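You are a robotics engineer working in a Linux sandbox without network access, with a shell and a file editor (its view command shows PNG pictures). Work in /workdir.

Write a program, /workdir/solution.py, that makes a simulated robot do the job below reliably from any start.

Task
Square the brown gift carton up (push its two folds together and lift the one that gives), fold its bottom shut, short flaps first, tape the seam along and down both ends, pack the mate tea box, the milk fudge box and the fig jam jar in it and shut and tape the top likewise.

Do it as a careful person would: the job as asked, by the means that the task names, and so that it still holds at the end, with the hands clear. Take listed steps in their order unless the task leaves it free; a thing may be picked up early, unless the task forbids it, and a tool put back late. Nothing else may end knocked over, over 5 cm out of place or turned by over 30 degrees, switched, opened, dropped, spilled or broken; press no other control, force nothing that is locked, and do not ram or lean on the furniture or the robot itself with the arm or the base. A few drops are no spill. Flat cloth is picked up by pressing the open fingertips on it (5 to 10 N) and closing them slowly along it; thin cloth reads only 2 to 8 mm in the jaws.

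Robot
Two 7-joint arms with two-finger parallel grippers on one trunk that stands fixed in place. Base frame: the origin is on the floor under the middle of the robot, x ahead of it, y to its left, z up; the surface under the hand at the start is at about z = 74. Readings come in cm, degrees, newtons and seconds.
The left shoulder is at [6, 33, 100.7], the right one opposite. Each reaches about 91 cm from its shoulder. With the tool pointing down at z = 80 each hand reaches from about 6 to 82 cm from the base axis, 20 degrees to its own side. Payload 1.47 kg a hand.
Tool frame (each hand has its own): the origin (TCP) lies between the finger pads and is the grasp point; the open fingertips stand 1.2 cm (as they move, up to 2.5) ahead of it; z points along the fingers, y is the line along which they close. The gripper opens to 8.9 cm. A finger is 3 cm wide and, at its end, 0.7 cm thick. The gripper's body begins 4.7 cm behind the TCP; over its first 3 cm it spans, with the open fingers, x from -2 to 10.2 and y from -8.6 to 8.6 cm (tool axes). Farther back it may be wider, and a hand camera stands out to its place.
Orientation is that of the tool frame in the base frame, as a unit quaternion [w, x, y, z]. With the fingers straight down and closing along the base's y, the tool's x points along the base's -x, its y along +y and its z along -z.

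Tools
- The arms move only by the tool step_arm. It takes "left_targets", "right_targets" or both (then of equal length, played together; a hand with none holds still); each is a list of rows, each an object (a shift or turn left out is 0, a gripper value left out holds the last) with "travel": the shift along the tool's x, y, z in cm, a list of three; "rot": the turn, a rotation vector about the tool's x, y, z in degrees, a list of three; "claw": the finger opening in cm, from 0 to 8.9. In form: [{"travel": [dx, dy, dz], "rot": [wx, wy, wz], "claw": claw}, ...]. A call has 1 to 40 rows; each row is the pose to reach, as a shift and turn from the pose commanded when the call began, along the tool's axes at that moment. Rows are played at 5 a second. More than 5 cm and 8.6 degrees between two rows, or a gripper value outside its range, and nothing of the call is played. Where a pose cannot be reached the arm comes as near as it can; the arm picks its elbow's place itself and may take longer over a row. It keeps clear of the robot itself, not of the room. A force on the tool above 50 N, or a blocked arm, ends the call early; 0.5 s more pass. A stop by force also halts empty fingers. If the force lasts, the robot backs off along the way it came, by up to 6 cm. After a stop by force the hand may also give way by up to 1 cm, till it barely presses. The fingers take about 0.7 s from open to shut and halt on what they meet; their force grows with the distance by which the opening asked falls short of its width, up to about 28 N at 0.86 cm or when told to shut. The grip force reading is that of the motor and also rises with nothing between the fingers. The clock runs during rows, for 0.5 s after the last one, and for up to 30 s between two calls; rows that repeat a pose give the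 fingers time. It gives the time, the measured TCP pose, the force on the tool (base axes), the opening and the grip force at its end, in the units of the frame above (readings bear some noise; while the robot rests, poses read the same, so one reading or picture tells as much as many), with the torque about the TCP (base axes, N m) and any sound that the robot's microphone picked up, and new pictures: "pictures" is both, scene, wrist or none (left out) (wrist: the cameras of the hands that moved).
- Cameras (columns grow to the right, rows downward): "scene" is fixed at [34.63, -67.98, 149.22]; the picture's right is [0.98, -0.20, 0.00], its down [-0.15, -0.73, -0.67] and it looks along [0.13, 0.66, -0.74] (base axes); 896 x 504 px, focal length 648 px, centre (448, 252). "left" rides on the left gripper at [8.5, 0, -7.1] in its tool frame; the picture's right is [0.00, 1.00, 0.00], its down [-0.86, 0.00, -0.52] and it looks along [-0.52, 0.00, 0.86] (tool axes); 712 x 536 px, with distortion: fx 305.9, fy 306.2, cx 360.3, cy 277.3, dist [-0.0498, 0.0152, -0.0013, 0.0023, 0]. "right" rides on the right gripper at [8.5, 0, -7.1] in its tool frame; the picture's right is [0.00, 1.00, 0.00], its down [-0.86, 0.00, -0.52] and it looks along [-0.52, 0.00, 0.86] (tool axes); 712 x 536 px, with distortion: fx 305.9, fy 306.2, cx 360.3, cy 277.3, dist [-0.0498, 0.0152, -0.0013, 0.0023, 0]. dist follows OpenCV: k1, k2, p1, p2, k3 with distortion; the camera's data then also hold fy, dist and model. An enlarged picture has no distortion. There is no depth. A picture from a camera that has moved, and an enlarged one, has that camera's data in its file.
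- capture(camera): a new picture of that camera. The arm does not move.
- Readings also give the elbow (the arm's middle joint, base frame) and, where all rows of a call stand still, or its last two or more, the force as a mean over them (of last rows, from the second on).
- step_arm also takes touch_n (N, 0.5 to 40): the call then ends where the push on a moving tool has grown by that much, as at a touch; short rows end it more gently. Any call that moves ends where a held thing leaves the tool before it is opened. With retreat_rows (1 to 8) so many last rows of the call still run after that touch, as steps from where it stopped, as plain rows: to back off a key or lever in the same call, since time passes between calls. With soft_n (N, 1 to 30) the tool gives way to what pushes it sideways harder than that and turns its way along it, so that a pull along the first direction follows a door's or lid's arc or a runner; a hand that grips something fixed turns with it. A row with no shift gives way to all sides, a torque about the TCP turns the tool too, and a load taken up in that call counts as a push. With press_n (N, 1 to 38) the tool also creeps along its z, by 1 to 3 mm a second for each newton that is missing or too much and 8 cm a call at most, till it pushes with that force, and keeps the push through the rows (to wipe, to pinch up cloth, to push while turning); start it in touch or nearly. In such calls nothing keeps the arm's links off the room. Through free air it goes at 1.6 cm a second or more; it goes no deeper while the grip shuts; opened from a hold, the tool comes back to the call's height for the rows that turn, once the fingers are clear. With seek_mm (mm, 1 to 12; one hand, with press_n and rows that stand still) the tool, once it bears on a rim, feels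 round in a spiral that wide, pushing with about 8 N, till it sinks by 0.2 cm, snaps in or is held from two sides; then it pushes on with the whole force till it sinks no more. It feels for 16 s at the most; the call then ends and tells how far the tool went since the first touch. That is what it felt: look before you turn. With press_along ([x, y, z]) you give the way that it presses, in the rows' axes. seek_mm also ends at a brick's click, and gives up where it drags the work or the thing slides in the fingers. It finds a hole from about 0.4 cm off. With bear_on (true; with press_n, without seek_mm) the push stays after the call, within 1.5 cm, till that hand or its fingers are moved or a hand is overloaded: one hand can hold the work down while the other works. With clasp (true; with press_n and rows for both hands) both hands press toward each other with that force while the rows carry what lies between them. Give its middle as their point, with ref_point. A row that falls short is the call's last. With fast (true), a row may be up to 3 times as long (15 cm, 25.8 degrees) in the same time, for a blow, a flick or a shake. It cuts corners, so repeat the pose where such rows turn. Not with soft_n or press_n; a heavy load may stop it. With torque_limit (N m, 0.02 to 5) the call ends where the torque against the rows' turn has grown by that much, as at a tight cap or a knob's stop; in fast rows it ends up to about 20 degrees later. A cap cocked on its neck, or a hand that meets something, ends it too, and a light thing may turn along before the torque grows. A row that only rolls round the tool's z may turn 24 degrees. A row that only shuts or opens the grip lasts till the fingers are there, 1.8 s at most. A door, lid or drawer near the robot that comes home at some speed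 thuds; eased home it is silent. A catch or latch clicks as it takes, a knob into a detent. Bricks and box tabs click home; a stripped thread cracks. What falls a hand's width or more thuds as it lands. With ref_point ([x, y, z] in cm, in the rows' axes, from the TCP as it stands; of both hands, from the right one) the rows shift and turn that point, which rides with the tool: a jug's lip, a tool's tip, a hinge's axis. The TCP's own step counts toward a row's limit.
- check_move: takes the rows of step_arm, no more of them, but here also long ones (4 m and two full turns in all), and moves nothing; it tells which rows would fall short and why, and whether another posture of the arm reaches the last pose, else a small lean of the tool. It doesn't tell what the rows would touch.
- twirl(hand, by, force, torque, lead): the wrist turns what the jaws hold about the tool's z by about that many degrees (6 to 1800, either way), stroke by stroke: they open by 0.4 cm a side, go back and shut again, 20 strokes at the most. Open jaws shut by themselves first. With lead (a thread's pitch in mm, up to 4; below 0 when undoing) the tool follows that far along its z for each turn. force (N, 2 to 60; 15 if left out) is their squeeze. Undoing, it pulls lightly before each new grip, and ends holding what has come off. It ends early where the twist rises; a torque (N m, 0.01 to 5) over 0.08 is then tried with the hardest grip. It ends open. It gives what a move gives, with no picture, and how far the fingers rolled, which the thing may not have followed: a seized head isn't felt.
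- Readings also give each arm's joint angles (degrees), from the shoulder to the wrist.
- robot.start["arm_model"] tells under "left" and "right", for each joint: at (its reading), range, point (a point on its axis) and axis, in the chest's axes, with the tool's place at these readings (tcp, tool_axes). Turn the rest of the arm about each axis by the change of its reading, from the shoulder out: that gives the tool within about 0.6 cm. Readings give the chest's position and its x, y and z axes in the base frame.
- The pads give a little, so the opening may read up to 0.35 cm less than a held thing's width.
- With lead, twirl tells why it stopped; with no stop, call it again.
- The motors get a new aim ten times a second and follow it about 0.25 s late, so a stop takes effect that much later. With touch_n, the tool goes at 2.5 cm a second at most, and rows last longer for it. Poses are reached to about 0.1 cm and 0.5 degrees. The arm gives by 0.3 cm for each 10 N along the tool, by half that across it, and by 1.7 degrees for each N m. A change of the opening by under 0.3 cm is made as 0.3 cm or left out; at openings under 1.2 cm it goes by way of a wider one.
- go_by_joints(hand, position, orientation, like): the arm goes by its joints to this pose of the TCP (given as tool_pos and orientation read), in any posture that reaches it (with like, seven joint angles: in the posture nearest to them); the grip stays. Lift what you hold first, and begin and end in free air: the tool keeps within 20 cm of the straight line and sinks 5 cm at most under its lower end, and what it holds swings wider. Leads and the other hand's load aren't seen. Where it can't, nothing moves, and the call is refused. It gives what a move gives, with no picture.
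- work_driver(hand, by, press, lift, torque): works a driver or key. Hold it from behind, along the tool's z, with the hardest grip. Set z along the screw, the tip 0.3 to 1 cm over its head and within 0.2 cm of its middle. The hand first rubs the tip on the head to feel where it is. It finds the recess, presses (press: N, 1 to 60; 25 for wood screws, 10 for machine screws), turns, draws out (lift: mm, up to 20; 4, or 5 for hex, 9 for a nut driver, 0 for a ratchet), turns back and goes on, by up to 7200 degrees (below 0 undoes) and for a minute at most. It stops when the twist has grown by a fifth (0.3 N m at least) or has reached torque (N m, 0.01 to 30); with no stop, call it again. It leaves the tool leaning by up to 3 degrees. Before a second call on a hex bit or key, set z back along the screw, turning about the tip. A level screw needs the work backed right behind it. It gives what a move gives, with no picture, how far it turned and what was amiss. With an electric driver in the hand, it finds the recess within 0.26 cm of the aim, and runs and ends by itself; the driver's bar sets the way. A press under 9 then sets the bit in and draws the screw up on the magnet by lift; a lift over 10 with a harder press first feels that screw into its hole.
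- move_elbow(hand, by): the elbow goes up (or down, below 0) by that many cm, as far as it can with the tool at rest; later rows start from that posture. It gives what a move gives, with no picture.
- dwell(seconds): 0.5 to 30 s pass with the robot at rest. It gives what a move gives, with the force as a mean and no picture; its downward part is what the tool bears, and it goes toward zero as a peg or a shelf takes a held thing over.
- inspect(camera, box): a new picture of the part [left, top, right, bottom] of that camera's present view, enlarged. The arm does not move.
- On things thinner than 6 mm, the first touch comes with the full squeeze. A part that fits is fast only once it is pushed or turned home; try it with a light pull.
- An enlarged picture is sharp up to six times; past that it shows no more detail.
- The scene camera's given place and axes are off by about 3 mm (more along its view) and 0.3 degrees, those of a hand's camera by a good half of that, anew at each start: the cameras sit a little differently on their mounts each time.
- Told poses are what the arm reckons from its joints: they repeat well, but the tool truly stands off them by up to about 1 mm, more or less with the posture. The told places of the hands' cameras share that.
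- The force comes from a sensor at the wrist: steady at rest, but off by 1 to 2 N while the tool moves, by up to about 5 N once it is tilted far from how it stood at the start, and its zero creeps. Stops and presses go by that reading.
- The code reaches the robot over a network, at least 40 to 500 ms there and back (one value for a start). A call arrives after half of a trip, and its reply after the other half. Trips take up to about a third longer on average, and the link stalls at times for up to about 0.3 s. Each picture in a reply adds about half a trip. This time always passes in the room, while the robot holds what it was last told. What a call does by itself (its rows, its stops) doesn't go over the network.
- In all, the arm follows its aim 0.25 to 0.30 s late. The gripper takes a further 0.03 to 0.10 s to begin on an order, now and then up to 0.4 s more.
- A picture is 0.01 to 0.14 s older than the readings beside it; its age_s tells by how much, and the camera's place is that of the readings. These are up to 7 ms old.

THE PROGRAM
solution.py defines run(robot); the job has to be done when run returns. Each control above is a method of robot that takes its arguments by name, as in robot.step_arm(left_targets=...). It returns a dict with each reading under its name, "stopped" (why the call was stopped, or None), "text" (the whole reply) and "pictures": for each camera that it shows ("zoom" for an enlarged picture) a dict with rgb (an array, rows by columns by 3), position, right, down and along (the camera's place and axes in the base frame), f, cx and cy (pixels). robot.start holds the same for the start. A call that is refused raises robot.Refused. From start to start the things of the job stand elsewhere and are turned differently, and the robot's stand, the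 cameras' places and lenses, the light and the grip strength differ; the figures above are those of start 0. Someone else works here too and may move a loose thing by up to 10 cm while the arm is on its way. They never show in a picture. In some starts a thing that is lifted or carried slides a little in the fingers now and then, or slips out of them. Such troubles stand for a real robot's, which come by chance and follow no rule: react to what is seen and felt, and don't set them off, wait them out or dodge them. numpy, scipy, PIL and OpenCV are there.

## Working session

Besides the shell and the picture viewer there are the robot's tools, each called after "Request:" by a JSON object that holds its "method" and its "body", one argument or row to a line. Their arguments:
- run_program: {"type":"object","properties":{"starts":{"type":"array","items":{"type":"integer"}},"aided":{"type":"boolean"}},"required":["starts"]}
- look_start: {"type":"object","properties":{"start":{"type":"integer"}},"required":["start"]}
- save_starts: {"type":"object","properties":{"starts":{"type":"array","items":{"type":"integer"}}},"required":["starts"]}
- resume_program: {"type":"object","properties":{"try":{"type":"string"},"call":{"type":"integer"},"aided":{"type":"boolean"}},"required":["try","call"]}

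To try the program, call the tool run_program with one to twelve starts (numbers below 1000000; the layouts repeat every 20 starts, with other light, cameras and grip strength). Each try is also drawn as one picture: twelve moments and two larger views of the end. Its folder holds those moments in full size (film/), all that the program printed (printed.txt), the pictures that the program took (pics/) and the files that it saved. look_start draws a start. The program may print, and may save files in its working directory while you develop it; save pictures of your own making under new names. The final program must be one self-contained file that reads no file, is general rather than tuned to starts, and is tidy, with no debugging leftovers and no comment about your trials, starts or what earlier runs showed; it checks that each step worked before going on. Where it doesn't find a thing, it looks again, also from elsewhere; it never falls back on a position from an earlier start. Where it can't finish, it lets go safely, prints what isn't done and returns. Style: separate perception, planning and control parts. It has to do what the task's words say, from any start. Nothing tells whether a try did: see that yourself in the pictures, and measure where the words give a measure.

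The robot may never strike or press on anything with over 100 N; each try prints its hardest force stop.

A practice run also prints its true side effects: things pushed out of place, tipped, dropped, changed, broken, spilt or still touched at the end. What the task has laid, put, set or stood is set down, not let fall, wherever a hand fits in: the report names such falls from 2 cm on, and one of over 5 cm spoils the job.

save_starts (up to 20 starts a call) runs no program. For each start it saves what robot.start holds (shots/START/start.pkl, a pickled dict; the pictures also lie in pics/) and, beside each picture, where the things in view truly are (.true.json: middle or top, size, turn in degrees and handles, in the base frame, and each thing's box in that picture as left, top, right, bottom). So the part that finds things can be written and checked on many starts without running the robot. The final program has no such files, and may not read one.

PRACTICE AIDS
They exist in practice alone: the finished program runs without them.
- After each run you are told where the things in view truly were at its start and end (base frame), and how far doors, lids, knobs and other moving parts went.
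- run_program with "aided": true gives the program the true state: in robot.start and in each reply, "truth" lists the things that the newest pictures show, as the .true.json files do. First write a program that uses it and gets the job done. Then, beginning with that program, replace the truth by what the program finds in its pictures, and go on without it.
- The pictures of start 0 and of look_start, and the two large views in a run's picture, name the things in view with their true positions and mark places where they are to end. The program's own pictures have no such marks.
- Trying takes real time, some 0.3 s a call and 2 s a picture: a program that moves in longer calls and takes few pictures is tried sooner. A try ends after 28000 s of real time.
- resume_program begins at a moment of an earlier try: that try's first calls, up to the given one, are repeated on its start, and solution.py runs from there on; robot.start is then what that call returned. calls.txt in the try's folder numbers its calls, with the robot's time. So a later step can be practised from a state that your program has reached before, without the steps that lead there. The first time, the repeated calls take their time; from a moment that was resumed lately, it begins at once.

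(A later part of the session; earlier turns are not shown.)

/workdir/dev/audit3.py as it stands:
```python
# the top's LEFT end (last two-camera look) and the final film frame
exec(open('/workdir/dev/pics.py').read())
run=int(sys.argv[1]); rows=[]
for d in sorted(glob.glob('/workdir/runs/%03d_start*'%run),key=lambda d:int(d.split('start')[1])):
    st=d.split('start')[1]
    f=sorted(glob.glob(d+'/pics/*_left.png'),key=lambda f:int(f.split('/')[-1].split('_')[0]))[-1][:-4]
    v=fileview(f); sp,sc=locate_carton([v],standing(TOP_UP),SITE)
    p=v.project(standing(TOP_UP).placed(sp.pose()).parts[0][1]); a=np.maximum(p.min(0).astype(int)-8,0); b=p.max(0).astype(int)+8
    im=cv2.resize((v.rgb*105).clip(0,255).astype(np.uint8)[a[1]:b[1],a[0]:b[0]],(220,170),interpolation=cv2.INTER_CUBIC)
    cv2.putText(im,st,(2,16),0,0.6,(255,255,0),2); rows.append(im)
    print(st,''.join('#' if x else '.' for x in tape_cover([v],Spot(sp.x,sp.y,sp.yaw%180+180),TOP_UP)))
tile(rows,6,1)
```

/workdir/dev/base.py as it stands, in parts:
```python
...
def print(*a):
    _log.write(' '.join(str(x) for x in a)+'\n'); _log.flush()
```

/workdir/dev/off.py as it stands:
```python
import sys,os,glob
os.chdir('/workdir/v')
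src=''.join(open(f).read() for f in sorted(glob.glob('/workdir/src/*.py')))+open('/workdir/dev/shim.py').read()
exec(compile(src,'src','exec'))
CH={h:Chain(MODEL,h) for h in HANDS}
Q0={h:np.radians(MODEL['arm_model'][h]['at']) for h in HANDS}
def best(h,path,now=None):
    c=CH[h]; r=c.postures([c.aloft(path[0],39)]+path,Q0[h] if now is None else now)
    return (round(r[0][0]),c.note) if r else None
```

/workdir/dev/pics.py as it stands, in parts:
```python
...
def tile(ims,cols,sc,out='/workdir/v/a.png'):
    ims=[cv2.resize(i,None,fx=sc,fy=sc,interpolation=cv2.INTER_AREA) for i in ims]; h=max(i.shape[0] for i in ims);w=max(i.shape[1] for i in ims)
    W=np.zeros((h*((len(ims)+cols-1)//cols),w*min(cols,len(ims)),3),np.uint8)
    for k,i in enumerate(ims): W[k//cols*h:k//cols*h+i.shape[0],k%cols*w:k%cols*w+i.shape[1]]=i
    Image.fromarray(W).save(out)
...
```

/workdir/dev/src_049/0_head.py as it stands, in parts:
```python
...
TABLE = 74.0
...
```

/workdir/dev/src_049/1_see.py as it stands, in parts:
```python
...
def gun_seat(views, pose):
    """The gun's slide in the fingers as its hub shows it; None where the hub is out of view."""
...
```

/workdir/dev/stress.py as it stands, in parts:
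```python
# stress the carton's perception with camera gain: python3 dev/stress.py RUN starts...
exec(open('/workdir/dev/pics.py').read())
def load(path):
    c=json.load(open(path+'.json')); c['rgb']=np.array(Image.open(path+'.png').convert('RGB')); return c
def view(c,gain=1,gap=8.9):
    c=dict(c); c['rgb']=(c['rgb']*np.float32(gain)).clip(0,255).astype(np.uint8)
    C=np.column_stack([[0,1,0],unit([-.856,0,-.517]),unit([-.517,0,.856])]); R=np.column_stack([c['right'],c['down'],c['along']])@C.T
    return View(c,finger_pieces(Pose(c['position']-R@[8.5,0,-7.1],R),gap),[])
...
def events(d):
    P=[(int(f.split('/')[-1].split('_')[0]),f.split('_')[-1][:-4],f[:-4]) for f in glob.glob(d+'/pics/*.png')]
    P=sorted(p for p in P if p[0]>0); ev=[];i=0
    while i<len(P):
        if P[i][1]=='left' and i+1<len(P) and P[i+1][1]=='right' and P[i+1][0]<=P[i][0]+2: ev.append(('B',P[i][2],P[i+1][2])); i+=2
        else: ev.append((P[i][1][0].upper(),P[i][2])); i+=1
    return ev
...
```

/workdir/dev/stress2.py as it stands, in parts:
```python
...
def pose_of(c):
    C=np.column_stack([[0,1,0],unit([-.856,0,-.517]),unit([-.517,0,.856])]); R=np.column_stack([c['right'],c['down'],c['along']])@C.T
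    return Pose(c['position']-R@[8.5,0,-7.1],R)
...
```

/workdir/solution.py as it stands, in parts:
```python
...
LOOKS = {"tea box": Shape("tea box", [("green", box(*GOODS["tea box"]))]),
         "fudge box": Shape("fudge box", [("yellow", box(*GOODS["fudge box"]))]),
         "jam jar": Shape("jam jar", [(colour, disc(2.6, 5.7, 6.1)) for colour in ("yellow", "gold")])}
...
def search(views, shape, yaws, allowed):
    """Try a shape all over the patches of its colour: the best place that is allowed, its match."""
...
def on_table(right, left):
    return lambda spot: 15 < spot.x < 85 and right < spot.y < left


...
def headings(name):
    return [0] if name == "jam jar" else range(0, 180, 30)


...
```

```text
truly, at the start (base frame, cm): brown gift carton middle [53.6, -15.7, 74.2], turned -88.0 degrees; mate tea box middle [49.5, 15.6, 76.0], turned 128.0 degrees; brown gift carton inside top [49.2, -15.9, 82.8], turned -88.0 degrees; milk fudge box middle [63.8, 7.6, 75.5], turned -148.0 degrees; fig jam jar middle [33.6, 8.4, 77.0], turned 157.0 degrees; brown gift carton back bottom flap middle [44.9, -33.0, 75.2], turned to 0.0 degrees (shut 90.0, open 0.0); brown gift carton front bottom flap middle [44.3, -16.1, 74.2], turned to 0.0 degrees (shut 90.0, open 0.0); brown gift carton left bottom flap middle [44.5, -12.5, 74.9], turned to 0.0 degrees (shut 90.0, open 0.0); brown gift carton right bottom flap middle [45.4, -36.5, 74.5], turned to -0.0 degrees (shut 90.0, open 0.0); brown gift carton back wall middle [54.3, -32.7, 75.2], turned to 178.0 degrees (shut 90.0, open 0.0); brown gift carton left wall middle [53.5, -12.2, 74.9], turned to 2.0 degrees (shut 90.0, open 0.0); brown gift carton right wall middle [54.4, -36.2, 74.5], turned to 2.0 degrees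 (shut 90.0, open 0.0); brown gift carton back top flap middle [63.6, -32.3, 75.2], turned to 0.0 degrees (shut 90.0, open 0.0); brown gift carton front top flap middle [63.0, -15.4, 74.2], turned to 0.0 degrees (shut 90.0, open 0.0); brown gift carton left top flap middle [62.5, -11.9, 74.9], turned to 0.0 degrees (shut 90.0, open 0.0); brown gift carton right top flap middle [63.4, -35.9, 74.5], turned to -0.0 degrees (shut 90.0, open 0.0)
truly, at the end (base frame, cm): brown gift carton middle [54.5, -21.0, 79.2], turned -91.0 degrees; brown gift carton right top flap middle [45.6, -28.9, 83.9], turned to 90.0 degrees (shut 90.0, open 0.0); brown gift carton left top flap middle [46.1, -13.2, 83.9], turned to 90.0 degrees (shut 90.0, open 0.0); brown gift carton right wall middle [45.6, -33.2, 79.2], turned to 88.5 degrees (shut 90.0, open 0.0); brown gift carton left wall middle [46.1, -8.9, 79.2], turned to 88.5 degrees (shut 90.0, open 0.0); brown gift carton back top flap middle [41.5, -21.2, 84.3], turned to 90.3 degrees (shut 90.0, open 0.0); brown gift carton front top flap middle [50.2, -20.9, 84.3], turned to 90.3 degrees (shut 90.0, open 0.0); red tape gun middle [53.9, -59.3, 76.9], turned 12.0 degrees
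truly, parts that move: brown gift carton back bottom flap turns from 90 (shut) to 0 (open) degrees: 0 at the start, -0.3 to 90.3 on the way, 90 at the end; brown gift carton front bottom flap turns from 90 (shut) to 0 (open) degrees: 0 at the start, 0 to 90.3 on the way, 90 at the end; brown gift carton left bottom flap turns from 90 (shut) to 0 (open) degrees: 0 at the start, 0 to 116.9 on the way, 89.7 at the end; brown gift carton right bottom flap turns from 90 (shut) to 0 (open) degrees: -0 at the start, -0 to 116.1 on the way, 89.7 at the end; brown gift carton back wall turns from 90 (shut) to 0 (open) degrees: 178 at the start, 47.9 to 178 on the way, 91.5 at the end; brown gift carton left wall turns from 90 (shut) to 0 (open) degrees: 2 at the start, 2 to 132.1 on the way, 88.5 at the end; brown gift carton right wall turns from 90 (shut) to 0 (open) degrees: 2 at the start, 2 to 132.1 on the way, 88.5 at the end; brown gift carton back top flap turns from 90 (shut) to 0 (open) degrees: 0 at the start, -0.3 to 90.3 on the way, 90.3 at the end
Trying to pack the tea box: the tea box is not in the hand
The job is done.

start 86: the program ran to its end; ended at 2028 s after 955 calls; force stops 0; side effects: none; picture: runs/049_start86/film.png
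truly, at the start (base frame, cm): brown gift carton middle [57.9, -9.8, 74.2], turned -97.0 degrees; mate tea box middle [60.3, 10.8, 76.0], turned -65.0 degrees; brown gift carton inside top [53.4, -9.3, 82.8], turned -97.0 degrees; milk fudge box middle [60.1, 26.9, 75.5], turned -85.0 degrees; fig jam jar middle [50.9, 21.8, 77.0], turned -102.0 degrees; brown gift carton left bottom flap middle [49.3, -5.3, 74.9], turned to 0.0 degrees (shut 90.0, open 0.0); brown gift carton front bottom flap middle [48.5, -8.7, 74.2], turned to 0.0 degrees (shut 90.0, open 0.0); brown gift carton back bottom flap middle [46.6, -25.6, 75.2], turned to 0.0 degrees (shut 90.0, open 0.0); brown gift carton right bottom flap middle [46.6, -29.1, 74.5], turned to -0.0 degrees (shut 90.0, open 0.0); brown gift carton left wall middle [58.3, -6.3, 74.9], turned to 2.0 degrees (shut 90.0, open 0.0); brown gift carton back wall middle [55.9, -26.6, 75.2], turned to 178.0 degrees (shut 90.0, open 0.0); brown gift carton right wall middle [55.5, -30.2, 74.5], turned to 2.0 degrees (shut 90.0, open 0.0); brown gift carton left top flap middle [67.2, -7.3, 74.9], turned to 0.0 degrees (shut 90.0, open 0.0); brown gift carton front top flap middle [67.2, -10.8, 74.2], turned to 0.0 degrees (shut 90.0, open 0.0)
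truly, at the end (base frame, cm): brown gift carton middle [56.9, -17.8, 79.2], turned -91.0 degrees; brown gift carton right top flap middle [48.1, -25.7, 83.9], turned to 90.0 degrees (shut 90.0, open 0.0); brown gift carton left top flap middle [48.4, -9.9, 83.9], turned to 90.0 degrees (shut 90.0, open 0.0); brown gift carton right wall middle [48.0, -30.0, 79.2], turned to 89.0 degrees (shut 90.0, open 0.0); brown gift carton left wall middle [48.4, -5.6, 79.2], turned to 89.0 degrees (shut 90.0, open 0.0); brown gift carton back top flap middle [43.9, -17.9, 84.3], turned to 90.3 degrees (shut 90.0, open 0.0); brown gift carton front top flap middle [52.6, -17.7, 84.3], turned to 90.3 degrees (shut 90.0, open 0.0); red tape gun middle [57.5, -53.5, 76.9], turned 11.0 degrees
truly, parts that move: brown gift carton left bottom flap turns from 90 (shut) to 0 (open) degrees: 0 at the start, 0 to 114.9 on the way, 89.7 at the end; brown gift carton front bottom flap turns from 90 (shut) to 0 (open) degrees: 0 at the start, 0 to 90.3 on the way, 90 at the end; brown gift carton back bottom flap turns from 90 (shut) to 0 (open) degrees: 0 at the start, -0.3 to 90.3 on the way, 90 at the end; brown gift carton right bottom flap turns from 90 (shut) to 0 (open) degrees: -0 at the start, -0 to 117.1 on the way, 89.7 at the end; brown gift carton left wall turns from 90 (shut) to 0 (open) degrees: 2 at the start, 2 to 132.3 on the way, 89 at the end; brown gift carton back wall turns from 90 (shut) to 0 (open) degrees: 178 at the start, 47.7 to 178 on the way, 91 at the end; brown gift carton right wall turns from 90 (shut) to 0 (open) degrees: 2 at the start, 2 to 132.3 on the way, 89 at the end; brown gift carton left top flap turns from 90 (shut) to 0 (open) degrees: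 0 at the start, 0 to 114.6 on the way, 90 at the end
Trying to turn it round and tape the bottom's other half: the tape gun has slipped from the hand
Trying to turn it round and tape the top's other half: a move was stopped: stopped in row 25 (right hand): the held thing left the tool; the commanded pose is now the measured one
The job is done.

start 87: the program ran to its end; ended at 1630 s after 918 calls; force stops 0; side effects: none; picture: runs/049_start87/film.png
truly, at the start (base frame, cm): mate tea box middle [71.8, 16.6, 76.0], turned -176.0 degrees; brown gift carton inside top [52.6, -12.8, 82.8], turned -86.0 degrees; milk fudge box middle [72.4, 8.0, 75.5], turned 5.0 degrees; fig jam jar middle [61.0, 7.3, 77.0], turned -173.0 degrees; brown gift carton back bottom flap middle [48.7, -30.1, 75.2], turned to 0.0 degrees (shut 90.0, open 0.0); brown gift carton front bottom flap middle [47.6, -13.1, 74.2], turned to 0.0 degrees (shut 90.0, open 0.0); brown gift carton right bottom flap middle [49.4, -33.6, 74.5], turned to -0.0 degrees (shut 90.0, open 0.0); brown gift carton left bottom flap middle [47.8, -9.6, 74.9], turned to 0.0 degrees (shut 90.0, open 0.0); brown gift carton back wall middle [58.1, -29.5, 75.2], turned to 178.0 degrees (shut 90.0, open 0.0); brown gift carton right wall middle [58.3, -33.0, 74.5], turned to 2.0 degrees (shut 90.0, open 0.0); brown gift carton left wall middle [56.8, -9.0, 74.9], turned to 2.0 degrees (shut 90.0, open 0.0); brown gift carton back top flap middle [67.5, -28.9, 75.2], turned to 0.0 degrees (shut 90.0, open 0.0); brown gift carton right top flap middle [67.3, -32.4, 74.5], turned to -0.0 degrees (shut 90.0, open 0.0); brown gift carton front top flap middle [66.4, -11.9, 74.2], turned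 to 0.0 degrees (shut 90.0, open 0.0); brown gift carton left top flap middle [65.8, -8.5, 74.9], turned to 0.0 degrees (shut 90.0, open 0.0)
truly, at the end (base frame, cm): brown gift carton middle [56.7, -15.0, 79.2], turned -90.0 degrees; brown gift carton right top flap middle [48.0, -22.9, 83.9], turned to 90.0 degrees (shut 90.0, open 0.0); brown gift carton left top flap middle [48.1, -7.1, 83.9], turned to 90.0 degrees (shut 90.0, open 0.0); brown gift carton right wall middle [48.0, -27.2, 79.2], turned to 89.5 degrees (shut 90.0, open 0.0); brown gift carton left wall middle [48.1, -2.8, 79.2], turned to 89.5 degrees (shut 90.0, open 0.0); brown gift carton back top flap middle [43.7, -15.0, 84.3], turned to 90.3 degrees (shut 90.0, open 0.0); brown gift carton front top flap middle [52.4, -15.0, 84.3], turned to 90.3 degrees (shut 90.0, open 0.0)
truly, parts that move: brown gift carton back bottom flap turns from 90 (shut) to 0 (open) degrees: 0 at the start, -0.2 to 90.3 on the way, 90 at the end; brown gift carton front bottom flap turns from 90 (shut) to 0 (open) degrees: 0 at the start, 0 to 90.3 on the way, 90 at the end; brown gift carton right bottom flap turns from 90 (shut) to 0 (open) degrees: -0 at the start, -0 to 117 on the way, 89.7 at the end; brown gift carton left bottom flap turns from 90 (shut) to 0 (open) degrees: 0 at the start, 0 to 116 on the way, 89.7 at the end; brown gift carton back wall turns from 90 (shut) to 0 (open) degrees: 178 at the start, 47.3 to 178 on the way, 90.5 at the end; brown gift carton right wall turns from 90 (shut) to 0 (open) degrees: 2 at the start, 2 to 132.7 on the way, 89.5 at the end; brown gift carton left wall turns from 90 (shut) to 0 (open) degrees: 2 at the start, 2 to 132.7 on the way, 89.5 at the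 end; brown gift carton back top flap turns from 90 (shut) to 0 (open) degrees: 0 at the start, -0.4 to 90.3 on the way, 90.3 at the end
Trying to turn it round and tape the bottom's other half: the tape gun has slipped from the hand
The job is done.
```

```bash
cd /workdir
export OMP_NUM_THREADS=1 OPENBLAS_NUM_THREADS=1; python3 dev/audit2.py 49 76 77 78 79 80 81; cp v/a.png v/au1.png; python3 dev/audit2.py 49 82 83 84 85 86 87; cp v/a.png v/au2.png; python3 dev/audit3.py 49; cp v/a.png v/au3.png
```

```text
76 bottom ############### ### top(right wall+seam) ##############. inside ['tea box', 'fudge box', 'jam jar']
77 bottom ############### ### top(right wall+seam) ##############. inside ['tea box', 'fudge box', 'jam jar']
78 bottom ############### ### top(right wall+seam) ##############. inside ['tea box', 'fudge box', 'jam jar']
79 bottom ############### ### top(right wall+seam) ##############. inside ['tea box', 'fudge box', 'jam jar']
80 bottom ############### ### top(right wall+seam) ##############. inside ['tea box', 'fudge box', 'jam jar']
81 bottom ############### ### top(right wall+seam) ##############. inside ['tea box', 'fudge box', 'jam jar']
82 bottom ############### ### top(right wall+seam) ##############. inside ['tea box', 'fudge box', 'jam jar']
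83 bottom ############### ### top(right wall+seam) ##############. inside ['tea box', 'fudge box', 'jam jar']
84 bottom ############### ### top(right wall+seam) ##############. inside ['tea box', 'fudge box', 'jam jar']
85 bottom ############### ### top(right wall+seam) ##############. inside ['tea box', 'fudge box', 'jam jar']
86 bottom ############### ### top(right wall+seam) ##############. inside ['tea box', 'fudge box', 'jam jar']
87 bottom ############### ### top(right wall+seam) ##############. inside ['tea box', 'fudge box', 'jam jar']
76 ###########....
77 ###########....
78 ###########....
79 ###########....
80 ###########....
81 ###########....
82 ###########....
83 ###########....
84 ###########....
85 ###########....
86 ###########....
87 ###########....
```

View /workdir/v/au1.png

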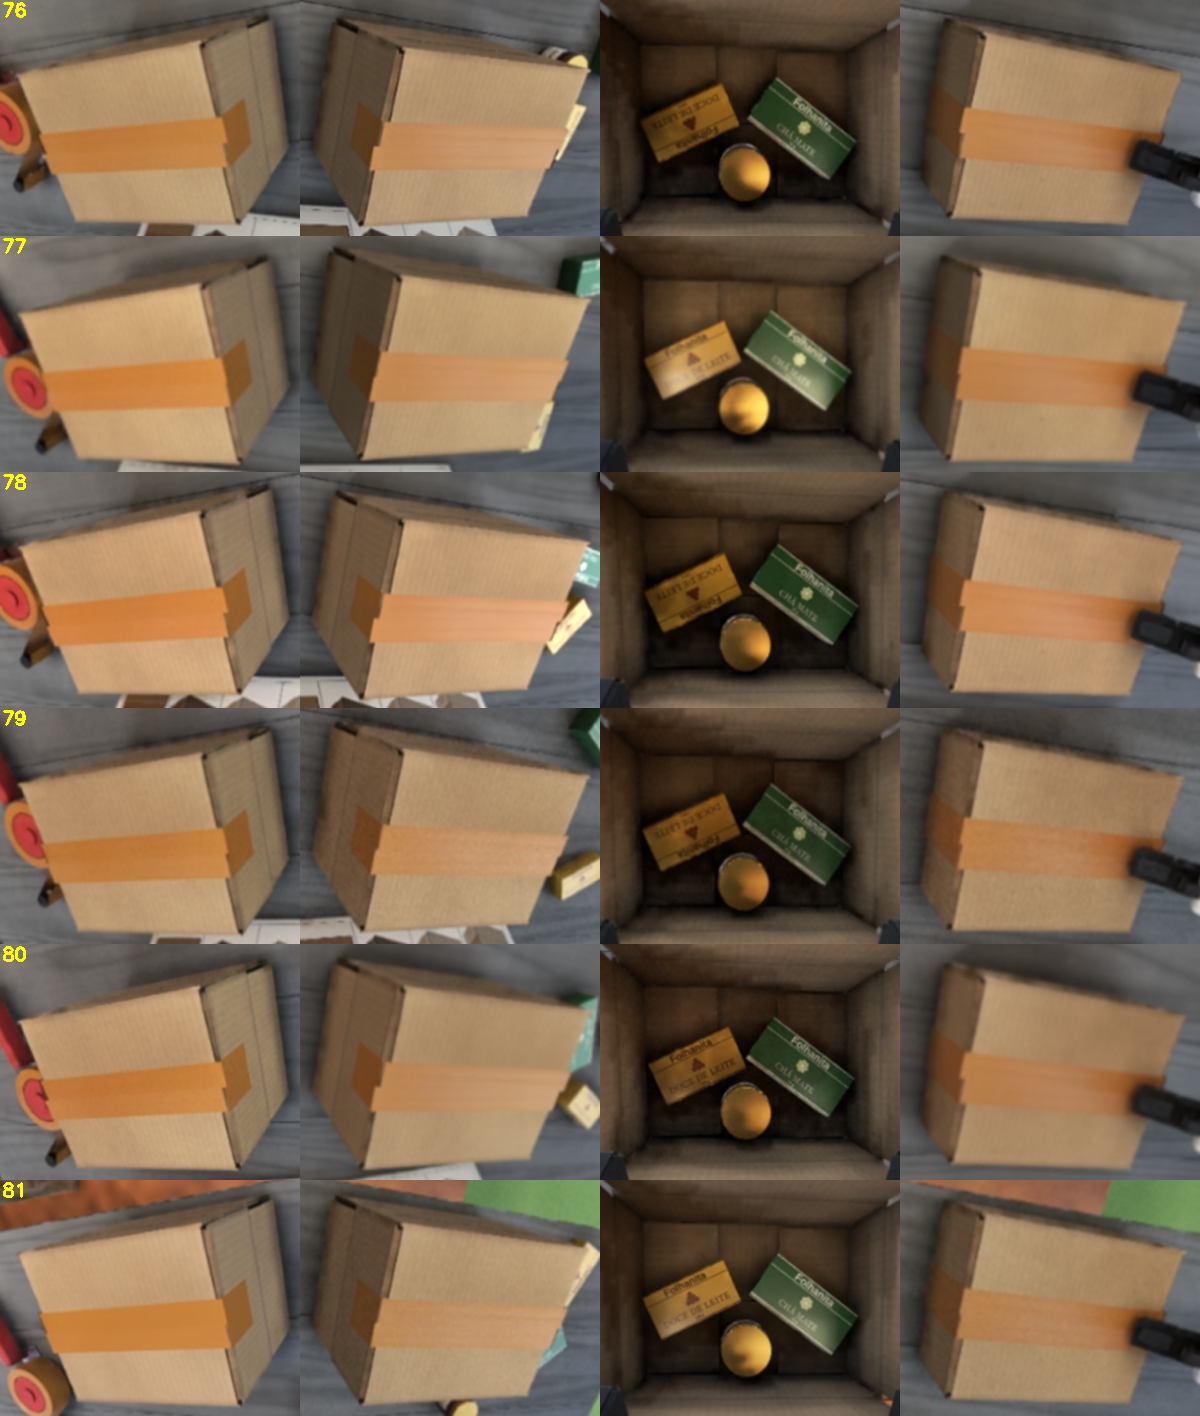

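View /workdir/v/au2.png

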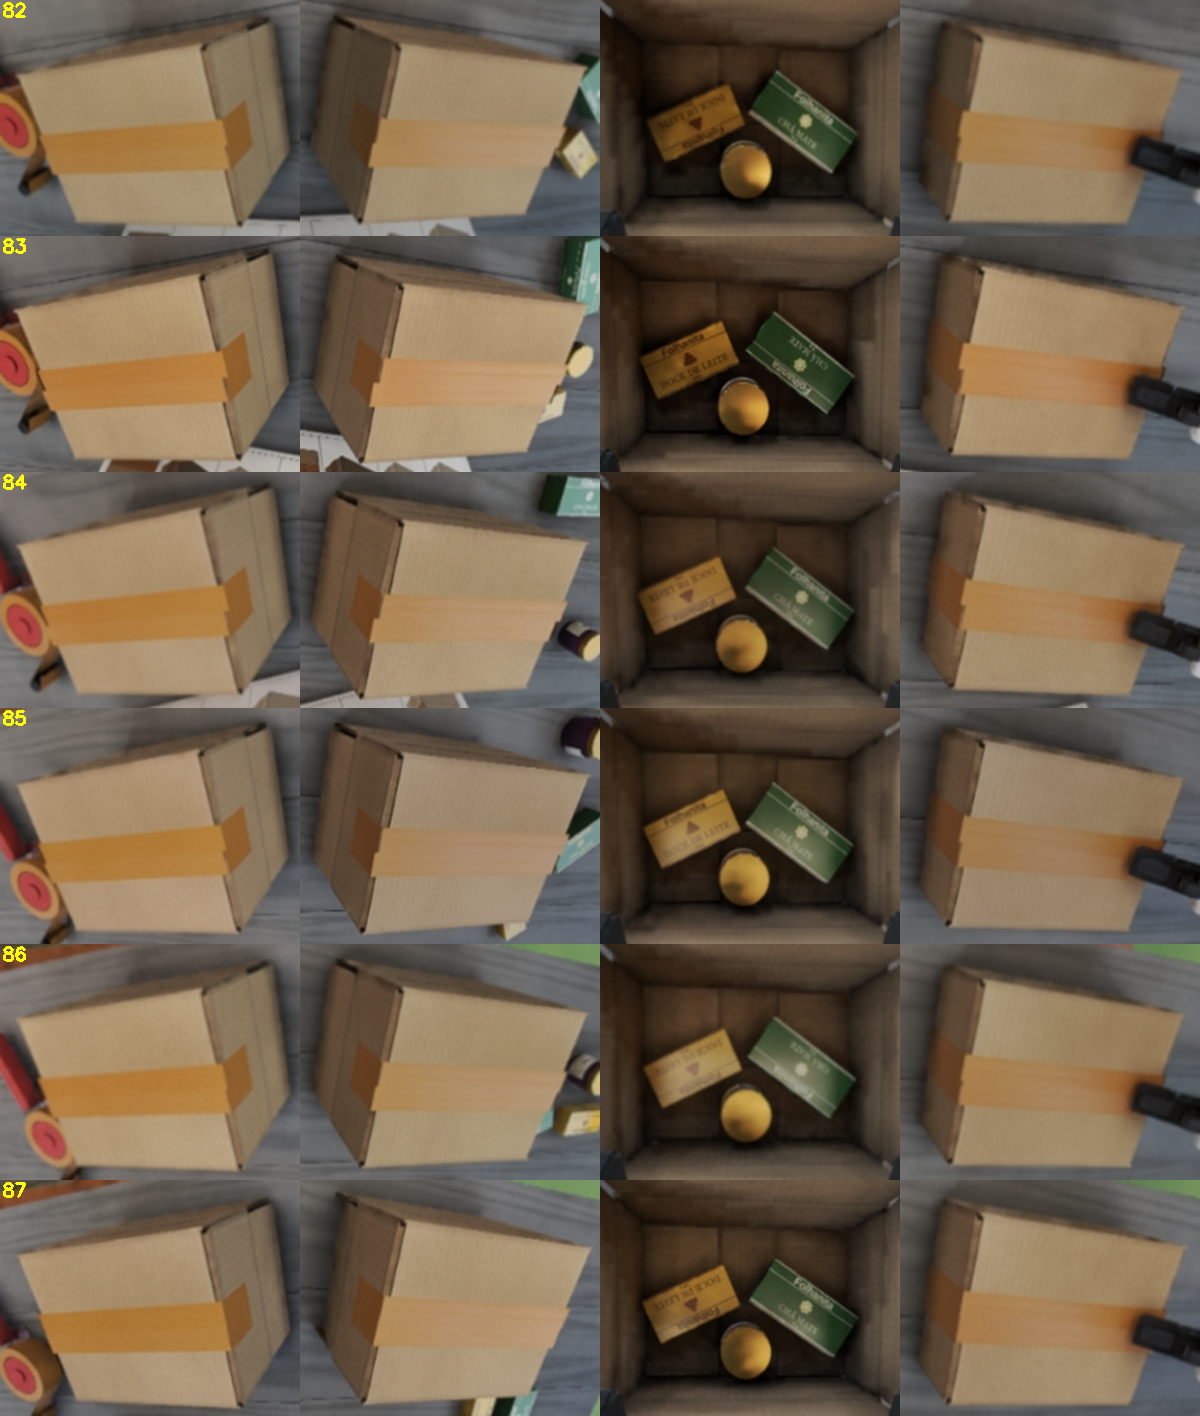

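View /workdir/v/au3.png

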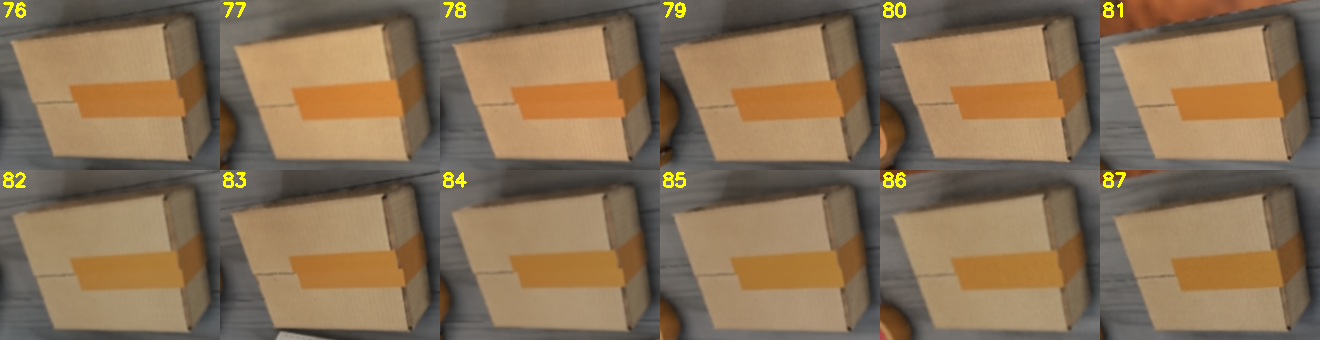

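```bash
cd /workdir; cat > /tmp/slips.py <<'EOF'
import sys; args=sys.argv[1:]; sys.argv=['x','280']
exec(open('/workdir/dev/stress2.py').read())
for st in args:
    d='/workdir/runs/049_start%s'%st; ev=events(d); out=[]
    for e in ev:
        if e[0]=='R':
            p=pose_of(load(e[1])); n=e[1].split('/')[-1][:-6]
            out.append('%s:%.0f'%(n,p.p[2]-TABLE))
        elif not out or out[-1]!='|': out.append('|')
    print(st,' '.join(out))
EOF
python3 /tmp/slips.py 77 76 79 82 83 84 86 87; python3 - <<'EOF'
L=[l.split() for l in open('/workdir/runs/049_start84/calls.txt')]
t=0
for l in L[180:262]:
    print(l[0],l[3][:4],'%.1f'%(float(l[1])-t),end='; '); t=float(l[1])
EOF
```

```text
77 | 194:43 195:43 201:14 205:4 209:43 236:44 239:38 241:21 252:43 255:43 | 374:43 375:43 380:14 384:3 388:43 414:44 416:38 418:22 429:43 432:43 | 671:43 672:43 678:14 682:3 685:35 711:36 713:30 715:22 725:43 728:43 | 842:43 843:43 848:14 852:3 855:34 881:35 883:30 885:21 895:43 898:43
76 | 196:43 197:43 202:14 207:3 210:43 238:44 240:38 242:22 253:43 256:43 | 376:43 377:43 382:14 386:3 390:43 416:44 418:38 420:21 431:43 434:43 | 668:43 669:43 674:15 679:4 682:34 707:35 710:30 712:21 722:43 725:43 | 842:43 843:43 848:14 852:4 863:43 864:43 877:43 893:43 898:14 902:4 905:34 931:36 933:30 935:22 945:43 948:43
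79 | 196:43 197:43 202:15 207:4 211:43 226:43 227:43 240:43 258:43 263:15 267:4 271:43 298:44 300:38 302:21 313:43 316:43 | 433:43 434:43 439:14 443:4 447:43 473:44 475:38 477:22 488:43 491:43 | 745:43 746:43 752:14 756:3 759:35 785:35 787:30 789:21 799:43 802:43 | 915:43 916:43 921:14 926:4 929:34 947:29 949:35 951:27 964:43 965:43 970:14 974:4 977:34 1002:35 1004:30 1006:21 1017:43 1020:43
82 | 195:43 196:43 201:14 206:3 209:43 237:44 239:38 241:22 252:43 255:43 | 374:43 375:43 380:14 385:3 388:43 415:44 417:38 419:21 429:43 433:43 | 667:43 668:43 673:14 677:3 689:43 690:43 702:43 719:43 724:14 728:4 731:34 748:29 750:30 752:22 764:43 770:43 776:43 781:15 786:4 789:35 814:35 816:30 818:22 829:43 832:43 | 946:43 947:43 952:14 956:4 959:35 978:30 980:31 982:22 994:43 1000:43 1006:43 1011:15 1015:4 1019:35 1044:36 1046:30 1048:22 1058:43 1061:43
83 | 194:43 195:43 201:15 205:4 209:43 236:44 238:38 241:21 252:43 255:43 | 374:43 375:43 380:15 384:4 388:43 418:43 419:43 426:38 432:38 438:38 451:43 468:43 473:14 477:3 480:43 507:44 509:38 511:21 521:43 524:43 | 779:43 780:43 785:14 789:3 792:34 818:35 820:30 822:21 832:43 835:43 | 951:43 952:43 958:14 962:3 965:34 990:35 992:30 994:21 1005:43 1008:43
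84 | 195:43 196:43 201:14 206:4 218:43 219:43 237:43 255:43 268:43 285:43 290:14 295:4 298:43 325:44 327:38 329:22 340:43 343:43 | 461:43 462:43 467:15 471:4 474:43 501:44 510:43 513:43 530:43 | 770:43 771:43 776:15 780:4 783:35 809:36 818:43 821:43 827:37 843:43 860:43 872:43 889:43 | 1005:43 1006:43 1011:15 1015:4 1026:43 1027:43 1043:43 1048:14 1053:4 1056:35 1081:36 1083:30 1085:21 1095:43 1098:43
86 | 200:43 201:43 206:15 211:4 214:43 242:44 244:38 246:22 257:43 260:43 | 379:43 380:43 385:14 389:4 401:43 402:43 419:43 424:14 428:3 432:43 458:44 460:39 462:22 473:43 476:43 | 714:43 715:43 720:14 724:4 728:35 753:35 755:30 757:21 768:43 771:43 | 886:43 887:43 892:15 896:4 900:35 916:29 918:30 920:22 931:43 937:43 943:43 960:43 965:15 969:4 972:35 998:36 1000:30 1002:22 1012:43 1015:43
87 | 194:43 195:43 201:14 205:3 209:43 236:43 238:38 241:21 252:43 255:43 | 374:43 375:43 380:14 384:3 388:43 409:43 410:43 416:38 429:43 446:43 451:14 455:3 458:43 486:43 488:38 490:21 500:43 503:43 | 747:43 748:43 754:14 758:3 761:34 787:35 789:30 791:21 801:43 804:43 | 918:43 919:43 925:14 929:4 932:34 957:35 959:30 961:21 972:43 975:43
181 go_b 326.6; 182 chec 0.0; 183 step 1.4; 184 step 1.3; 185 capt 0.1; 186 capt 0.2; 187 step 3.0; 188 go_b 3.2; 189 chec 0.1; 190 step 1.8; 191 step 5.4; 192 step 1.9; 193 step 6.0; 194 step 2.2; 195 step 1.8; 196 step 1.5; 197 step 2.2; 198 go_b 1.4; 199 chec 0.1; 200 step 1.4; 201 step 1.2; 202 capt 0.1; 203 step 2.1; 204 go_b 5.4; 205 chec 0.1; 206 step 1.9; 207 step 5.5; 208 step 1.8; 209 step 5.4; 210 step 3.2; 211 step 1.8; 212 step 1.5; 213 step 1.8; 214 go_b 3.9; 215 chec 0.1; 216 step 1.4; 217 step 1.2; 218 capt 0.1; 219 step 5.5; 220 go_b 1.5; 221 chec 0.0; 222 step 1.7; 223 step 8.8; 224 step 1.2; 225 step 1.4; 226 go_b 1.4; 227 chec 0.0;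 228 step 1.4; 229 step 1.3; 230 capt 0.1; 231 step 2.0; 232 go_b 2.5; 233 chec 0.1; 234 step 2.2; 235 step 5.4; 236 step 1.9; 237 step 4.6; 238 step 2.2; 239 step 1.8; 240 step 2.3; 241 step 2.3; 242 go_b 1.3; 243 chec 0.1; 244 step 1.4; 245 step 1.2; 246 capt 0.1; 247 step 1.7; 248 go_b 4.5; 249 chec 0.1; 250 step 2.0; 251 capt 0.1; 252 step 2.0; 253 step 3.0; 254 step 1.9; 255 capt 0.0; 256 step 8.9; 257 step 3.3; 258 capt 0.0; 259 step 1.7; 260 step 1.0; 261 step 3.7; 262 step 0.8; 
```

```bash
cd /workdir; cat > /tmp/sl2.py <<'EOF'
exec(open('/workdir/dev/pics.py').read())
ims=[]
for st,ns in ((84,(206,218,237,255)),(84,(474,501,510,530)),(84,(783,809,818,843)),(83,(388,418,426,438)),(87,(388,409,416,429)),(86,(900,916,918,931))):
    for n in ns:
        im=np.array(Image.open('/workdir/runs/049_start%d/pics/%03d_right.png'%(st,n)).convert('RGB'))
        cv2.putText(im,'%d #%d'%(st,n),(5,30),0,1,(255,255,0),2); ims.append(im)
tile(ims,4,0.42)
EOF
python3 /tmp/sl2.py
```

```text
(no output)
```

View /workdir/v/a.png

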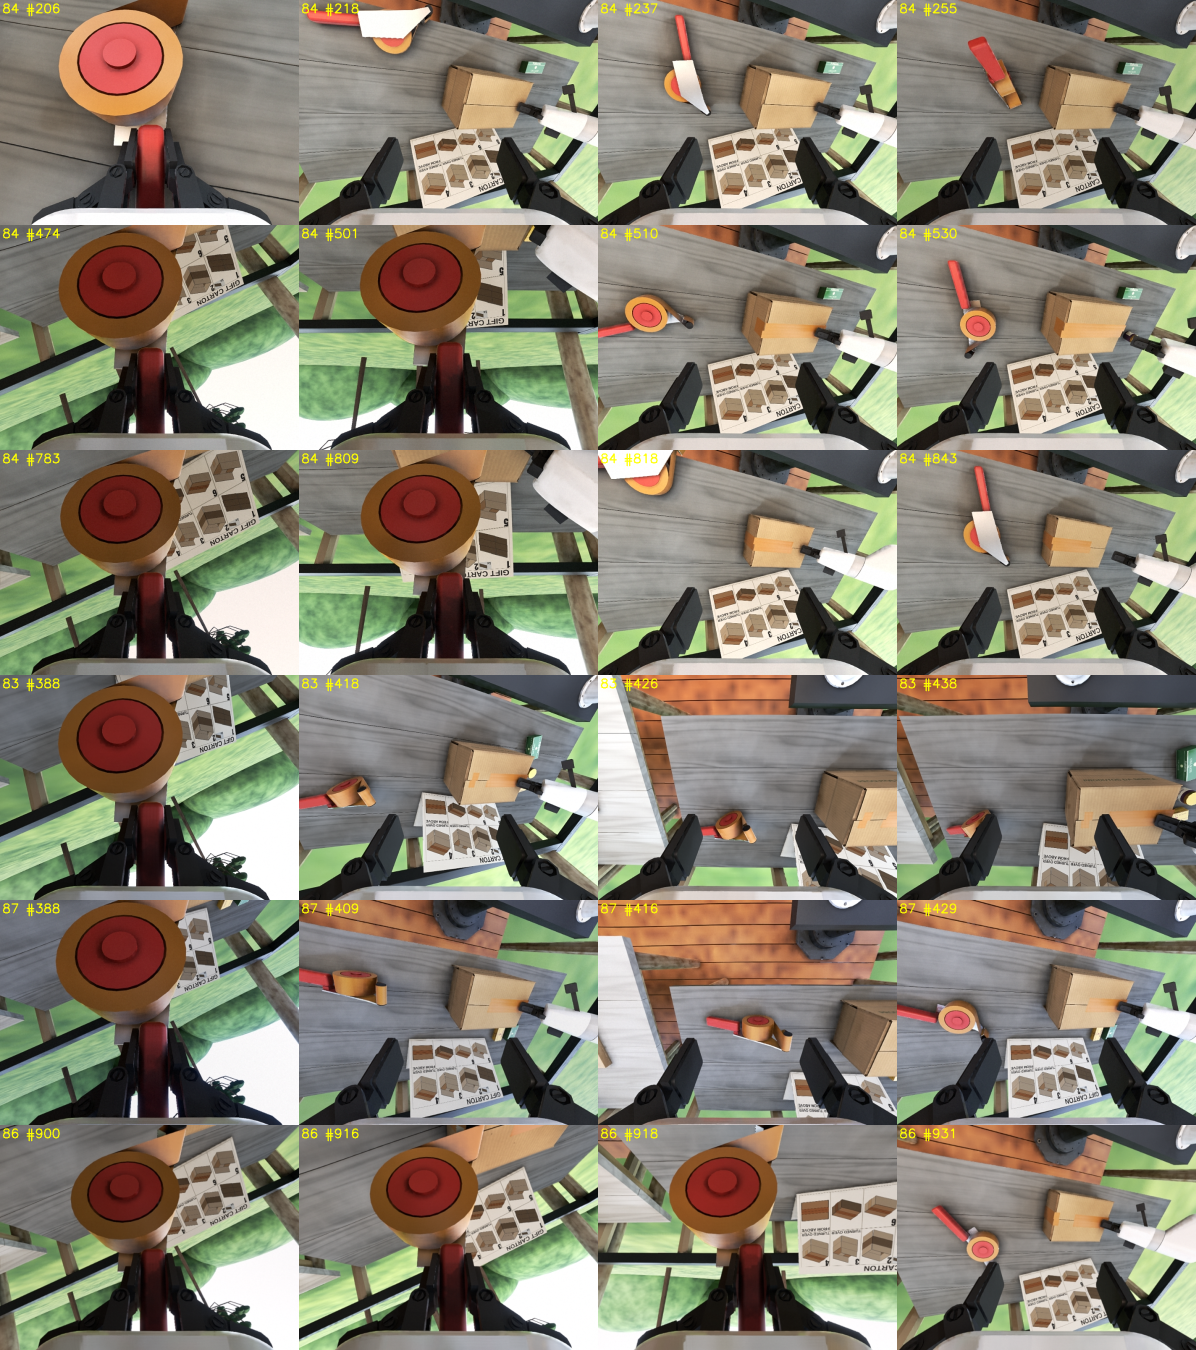

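```bash
cd /workdir; cat > /tmp/sl3.py <<'EOF'
import sys; args=sys.argv[1:]; sys.argv=['x','280']
exec(open('/workdir/dev/stress2.py').read())
for a in args:
    run,st=a.split(':'); d='/workdir/runs/%03d_start%s'%(int(run),st); ev=events(d); out=[]; held=False
    for e in ev:
        if e[0]!='R': continue
        c=load(e[1]); p=pose_of(c); n=e[1].split('/')[-1][:-6]; h=p.p[2]-TABLE
        if h<6: held=True; first=None; out.append('\n   ')
        if not held: continue
        s=gun_seat([view(c,1,2.2)],p)
        if s is None and h>42.4: held=False; continue
        if first is None: first=s
        out.append('#%s h%.0f '%(n,h)+('none' if s is None else '(%.1f %.1f %.0f)'%tuple(s-first)))
    print(st,*out)
EOF
export OMP_NUM_THREADS=1 OPENBLAS_NUM_THREADS=1; (python3 /tmp/sl3.py 49:84 49:79 49:82 49:86 > /tmp/s1.txt & python3 /tmp/sl3.py 48:64 49:83 49:87 49:76 > /tmp/s2.txt; wait); cat /tmp/s1.txt /tmp/s2.txt
```

```text
84 
    #206 h4 (0.0 0.0 0) 
    #295 h4 (0.0 0.0 0) #298 h43 (0.0 0.1 1) #325 h44 (0.0 0.1 1) #327 h38 (0.1 0.1 1) #329 h22 (0.0 0.1 1) 
    #471 h4 (0.0 0.0 0) #474 h43 (-0.0 0.2 1) #501 h44 (0.5 0.0 1) 
    #780 h4 (0.0 0.0 0) #783 h35 (0.3 0.1 3) #809 h36 (0.3 0.0 3) 
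    #1015 h4 (0.0 0.0 0) 
    #1053 h4 (0.0 0.0 0) #1056 h35 (0.0 0.1 1) #1081 h36 (0.0 0.1 1) #1083 h30 (0.0 0.2 1) #1085 h21 (0.0 0.1 1)
79 
    #207 h4 (0.0 0.0 0) #211 h43 (0.0 0.1 1) 
    #267 h4 (0.0 0.0 0) #271 h43 (0.0 0.0 0) #298 h44 (0.0 -0.0 1) #300 h38 (0.1 0.0 1) #302 h21 (0.0 0.0 1) 
    #443 h4 (0.0 0.0 0) #447 h43 (-0.0 0.0 0) #473 h44 (0.1 0.0 1) #475 h38 (0.1 0.0 1) #477 h22 (0.0 0.1 1) 
    #756 h3 (0.0 0.0 0) #759 h35 (0.0 -0.0 0) #785 h35 (0.1 -0.0 0) #787 h30 (0.1 -0.0 1) #789 h21 (0.1 0.0 1) 
    #926 h4 (0.0 0.0 0) #929 h34 (0.4 0.1 5) #947 h29 (5.1 -0.3 4) #949 h35 (5.5 -0.5 4) #951 h27 (5.5 -0.5 4) 
    #974 h4 (0.0 0.0 0) #977 h34 (0.0 -0.0 0) #1002 h35 (0.1 -0.0 1) #1004 h30 (0.1 0.0 1) #1006 h21 (0.1 0.0 1)
82 
    #206 h3 (0.0 0.0 0) #209 h43 (0.0 0.1 1) #237 h44 (0.1 -0.0 1) #239 h38 (0.1 0.0 1) #241 h22 (0.1 0.0 1) 
    #385 h3 (0.0 0.0 0) #388 h43 (0.0 0.1 1) #415 h44 (0.1 0.0 1) #417 h38 (0.1 0.1 2) #419 h21 (0.1 0.1 2) 
    #677 h3 (0.0 0.0 0) 
    #728 h4 (0.0 0.0 0) #731 h34 (0.0 0.0 0) #748 h29 (0.5 0.0 0) #750 h30 (0.5 0.0 0) #752 h22 (0.5 0.0 0) 
    #786 h4 (0.0 0.0 0) #789 h35 (0.0 0.0 0) #814 h35 (0.1 0.0 1) #816 h30 (0.1 0.1 1) #818 h22 (0.1 0.0 1) 
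    #956 h4 (0.0 0.0 0) #959 h35 (0.4 0.0 1) #978 h30 (0.8 0.1 2) #980 h31 (0.8 0.0 2) #982 h22 (0.8 0.0 2) 
    #1015 h4 (0.0 0.0 0) #1019 h35 (0.0 0.0 1) #1044 h36 (0.1 0.0 1) #1046 h30 (0.1 0.1 1) #1048 h22 (0.1 0.1 1)
86 
    #211 h4 (0.0 0.0 0) #214 h43 (0.0 0.0 0) #242 h44 (0.1 -0.0 0) #244 h38 (0.1 0.0 1) #246 h22 (0.1 0.0 1) 
    #389 h4 (0.0 0.0 0) 
    #428 h3 (0.0 0.0 0) #432 h43 (0.5 -0.3 4) #458 h44 (0.6 -0.4 5) #460 h39 (0.6 -0.4 5) #462 h22 (0.6 -0.4 5) 
    #724 h4 (0.0 0.0 0) #728 h35 (0.0 0.0 0) #753 h35 (0.1 0.0 1) #755 h30 (0.1 0.1 1) #757 h21 (0.1 0.1 1) 
    #896 h4 (0.0 0.0 0) #900 h35 (0.2 -0.6 6) #916 h29 (0.7 -0.6 5) #918 h30 (0.7 -0.6 5) #920 h22 (0.7 -0.6 5) 
    #969 h4 (0.0 0.0 0) #972 h35 (0.5 0.1 1) #998 h36 (0.5 0.0 1) #1000 h30 (0.5 0.0 1) #1002 h22 (0.5 0.0 1)
64 
    #206 h4 (0.0 0.0 0) #210 h43 (-0.0 0.1 1) #237 h44 (0.0 0.1 1) #239 h38 (0.1 0.1 1) #242 h21 (0.0 0.1 1) 
    #386 h4 (0.0 0.0 0) #389 h43 (-0.0 0.1 1) #416 h44 (0.0 0.1 1) #418 h38 (0.1 0.1 1) #420 h21 (0.0 0.1 1) 
    #690 h4 (0.0 0.0 0) #694 h34 (0.0 0.1 1) #719 h35 (0.1 0.0 1) #721 h30 (0.1 0.1 1) #723 h21 (0.1 0.0 1) 
    #862 h4 (0.0 0.0 0) #865 h35 (0.0 0.1 1) #890 h35 (0.0 0.0 1) #892 h30 (0.0 0.1 2) #894 h22 (0.0 0.1 1)
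83 
    #205 h4 (0.0 0.0 0) #209 h43 (-0.0 0.1 1) #236 h44 (0.1 0.0 1) #238 h38 (0.1 0.1 1) #241 h21 (0.1 0.0 1) 
    #384 h4 (0.0 0.0 0) #388 h43 (-0.0 0.1 0) 
    #477 h3 (0.0 0.0 0) #480 h43 (0.0 0.1 0) #507 h44 (0.0 -0.0 1) #509 h38 (0.0 0.1 1) #511 h21 (0.0 0.0 1) 
    #789 h3 (0.0 0.0 0) #792 h34 (0.0 0.1 0) #818 h35 (0.1 0.0 1) #820 h30 (0.0 0.1 1) #822 h21 (0.1 0.0 1) 
    #962 h3 (0.0 0.0 0) #965 h34 (0.0 0.0 1) #990 h35 (0.1 0.0 1) #992 h30 (0.1 0.1 1) #994 h21 (0.0 0.1 1)
87 
    #205 h3 (0.0 0.0 0) #209 h43 (0.0 0.1 1) #236 h43 (0.0 0.1 1) #238 h38 (0.1 0.1 1) #241 h21 (0.1 0.1 2) 
    #384 h3 (0.0 0.0 0) #388 h43 (0.4 0.2 2) 
    #455 h3 (0.0 0.0 0) #458 h43 (-0.0 0.1 1) #486 h43 (0.1 0.1 2) #488 h38 (0.1 0.1 2) #490 h21 (0.1 0.1 2) 
    #758 h3 (0.0 0.0 0) #761 h34 (0.0 0.1 1) #787 h35 (0.1 0.0 1) #789 h30 (0.0 0.1 2) #791 h21 (0.0 0.1 2) 
    #929 h4 (0.0 0.0 0) #932 h34 (0.0 0.1 1) #957 h35 (0.1 0.1 1) #959 h30 (0.1 0.1 2) #961 h21 (0.0 0.2 2)
76 
    #207 h3 (0.0 0.0 0) #210 h43 (0.2 0.1 5) #238 h44 (0.3 0.1 5) #240 h38 (0.3 0.1 5) #242 h22 (0.3 0.1 5) 
    #386 h3 (0.0 0.0 0) #390 h43 (0.0 0.2 1) #416 h44 (0.1 0.2 2) #418 h38 (0.1 0.2 2) #420 h21 (0.1 0.1 2) 
    #679 h4 (0.0 0.0 0) #682 h34 (0.0 0.1 1) #707 h35 (0.1 0.1 1) #710 h30 (0.1 0.1 2) #712 h21 (0.1 0.1 2) 
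    #852 h4 (0.0 0.0 0) 
    #902 h4 (0.0 0.0 0) #905 h34 (0.1 0.2 3) #931 h36 (0.6 0.2 3) #933 h30 (0.5 0.2 4) #935 h22 (0.5 0.2 4)
```

```bash
cd /workdir; cat > /tmp/rest.py <<'EOF'
import sys; sys.argv=['x','280']
exec(open('/workdir/dev/stress2.py').read())
for st,name in ((78,'fudge box'),(83,'fudge box'),(85,'tea box'),(79,'jam jar')):
    d='/workdir/runs/049_start%d'%st; ev=events(d); s=''.join(e[0] for e in ev); out='%d %s:'%(st,name)
    for e in ev[s.index('LLL'):s.rindex('L')+1]:
        if e[0]!='L': continue
        c=load(e[1]); h=pose_of(c).p[2]-TABLE
        sp,sc=search([view(c)],LOOKS[name],headings(name),on_table(-5,50))
        if sp and sc>0.7: out+=' #%s(%.1f %.1f)'%(e[1].split('/')[-1][:3],sp.x,sp.y)
    print(out)
ev=events('/workdir/runs/049_start78'); print(' '.join(e[0]+e[1].split('/')[-1][:3] for e in ev[-26:]))
EOF
python3 /tmp/rest.py; md5sum solution.py runs/049_start84/solution.py; grep -n -i "open(\|pickle\|truth\|start [0-9]\|trial\|debug\|TODO\|#D" solution.py | grep -v "def \|as_open\|find_open\|locate_open"; grep -n "print(" solution.py
```

```text
78 fudge box: #528(52.5 16.4) #559(52.5 16.4) #564(52.6 16.3) #575(46.7 17.4) #581(46.2 17.0) #586(46.4 17.0)
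83 fudge box: #610(56.7 12.5) #616(56.6 11.7) #640(56.8 12.5) #641(56.8 12.5) #648(56.6 11.8) #653(56.5 11.9) #663(58.5 18.8) #669(58.4 17.8) #674(58.2 18.1)
85 tea box: #520(49.4 15.7) #526(49.4 15.5) #531(27.4 28.3) #544(56.9 19.0) #550(56.8 18.8)
79 jam jar: #574(55.4 20.8) #581(35.4 30.2) #586(34.9 30.2) #605(55.4 20.7) #606(55.4 20.8) #612(35.4 30.1) #643(35.4 30.2) #648(34.8 30.6) #667(35.9 30.5) #672(35.5 31.0)
L638 B644 R691 R692 R697 R701 R705 R730 R732 R734 R745 R748 B754 B788 B822 B857 R867 R868 R873 R877 R880 R906 R908 R910 R920 R923
c4370e6d108fee8c1a35003f3af5eac9  solution.py
c4370e6d108fee8c1a35003f3af5eac9  runs/049_start84/solution.py
1538:            print("The hands could not be parked:", trouble)
1539:        print("Not done: " + "; ".join(step[0] for step in steps) if steps else "The job is done.")
1549:                print(f"Trying to {title}: {trouble}")
```

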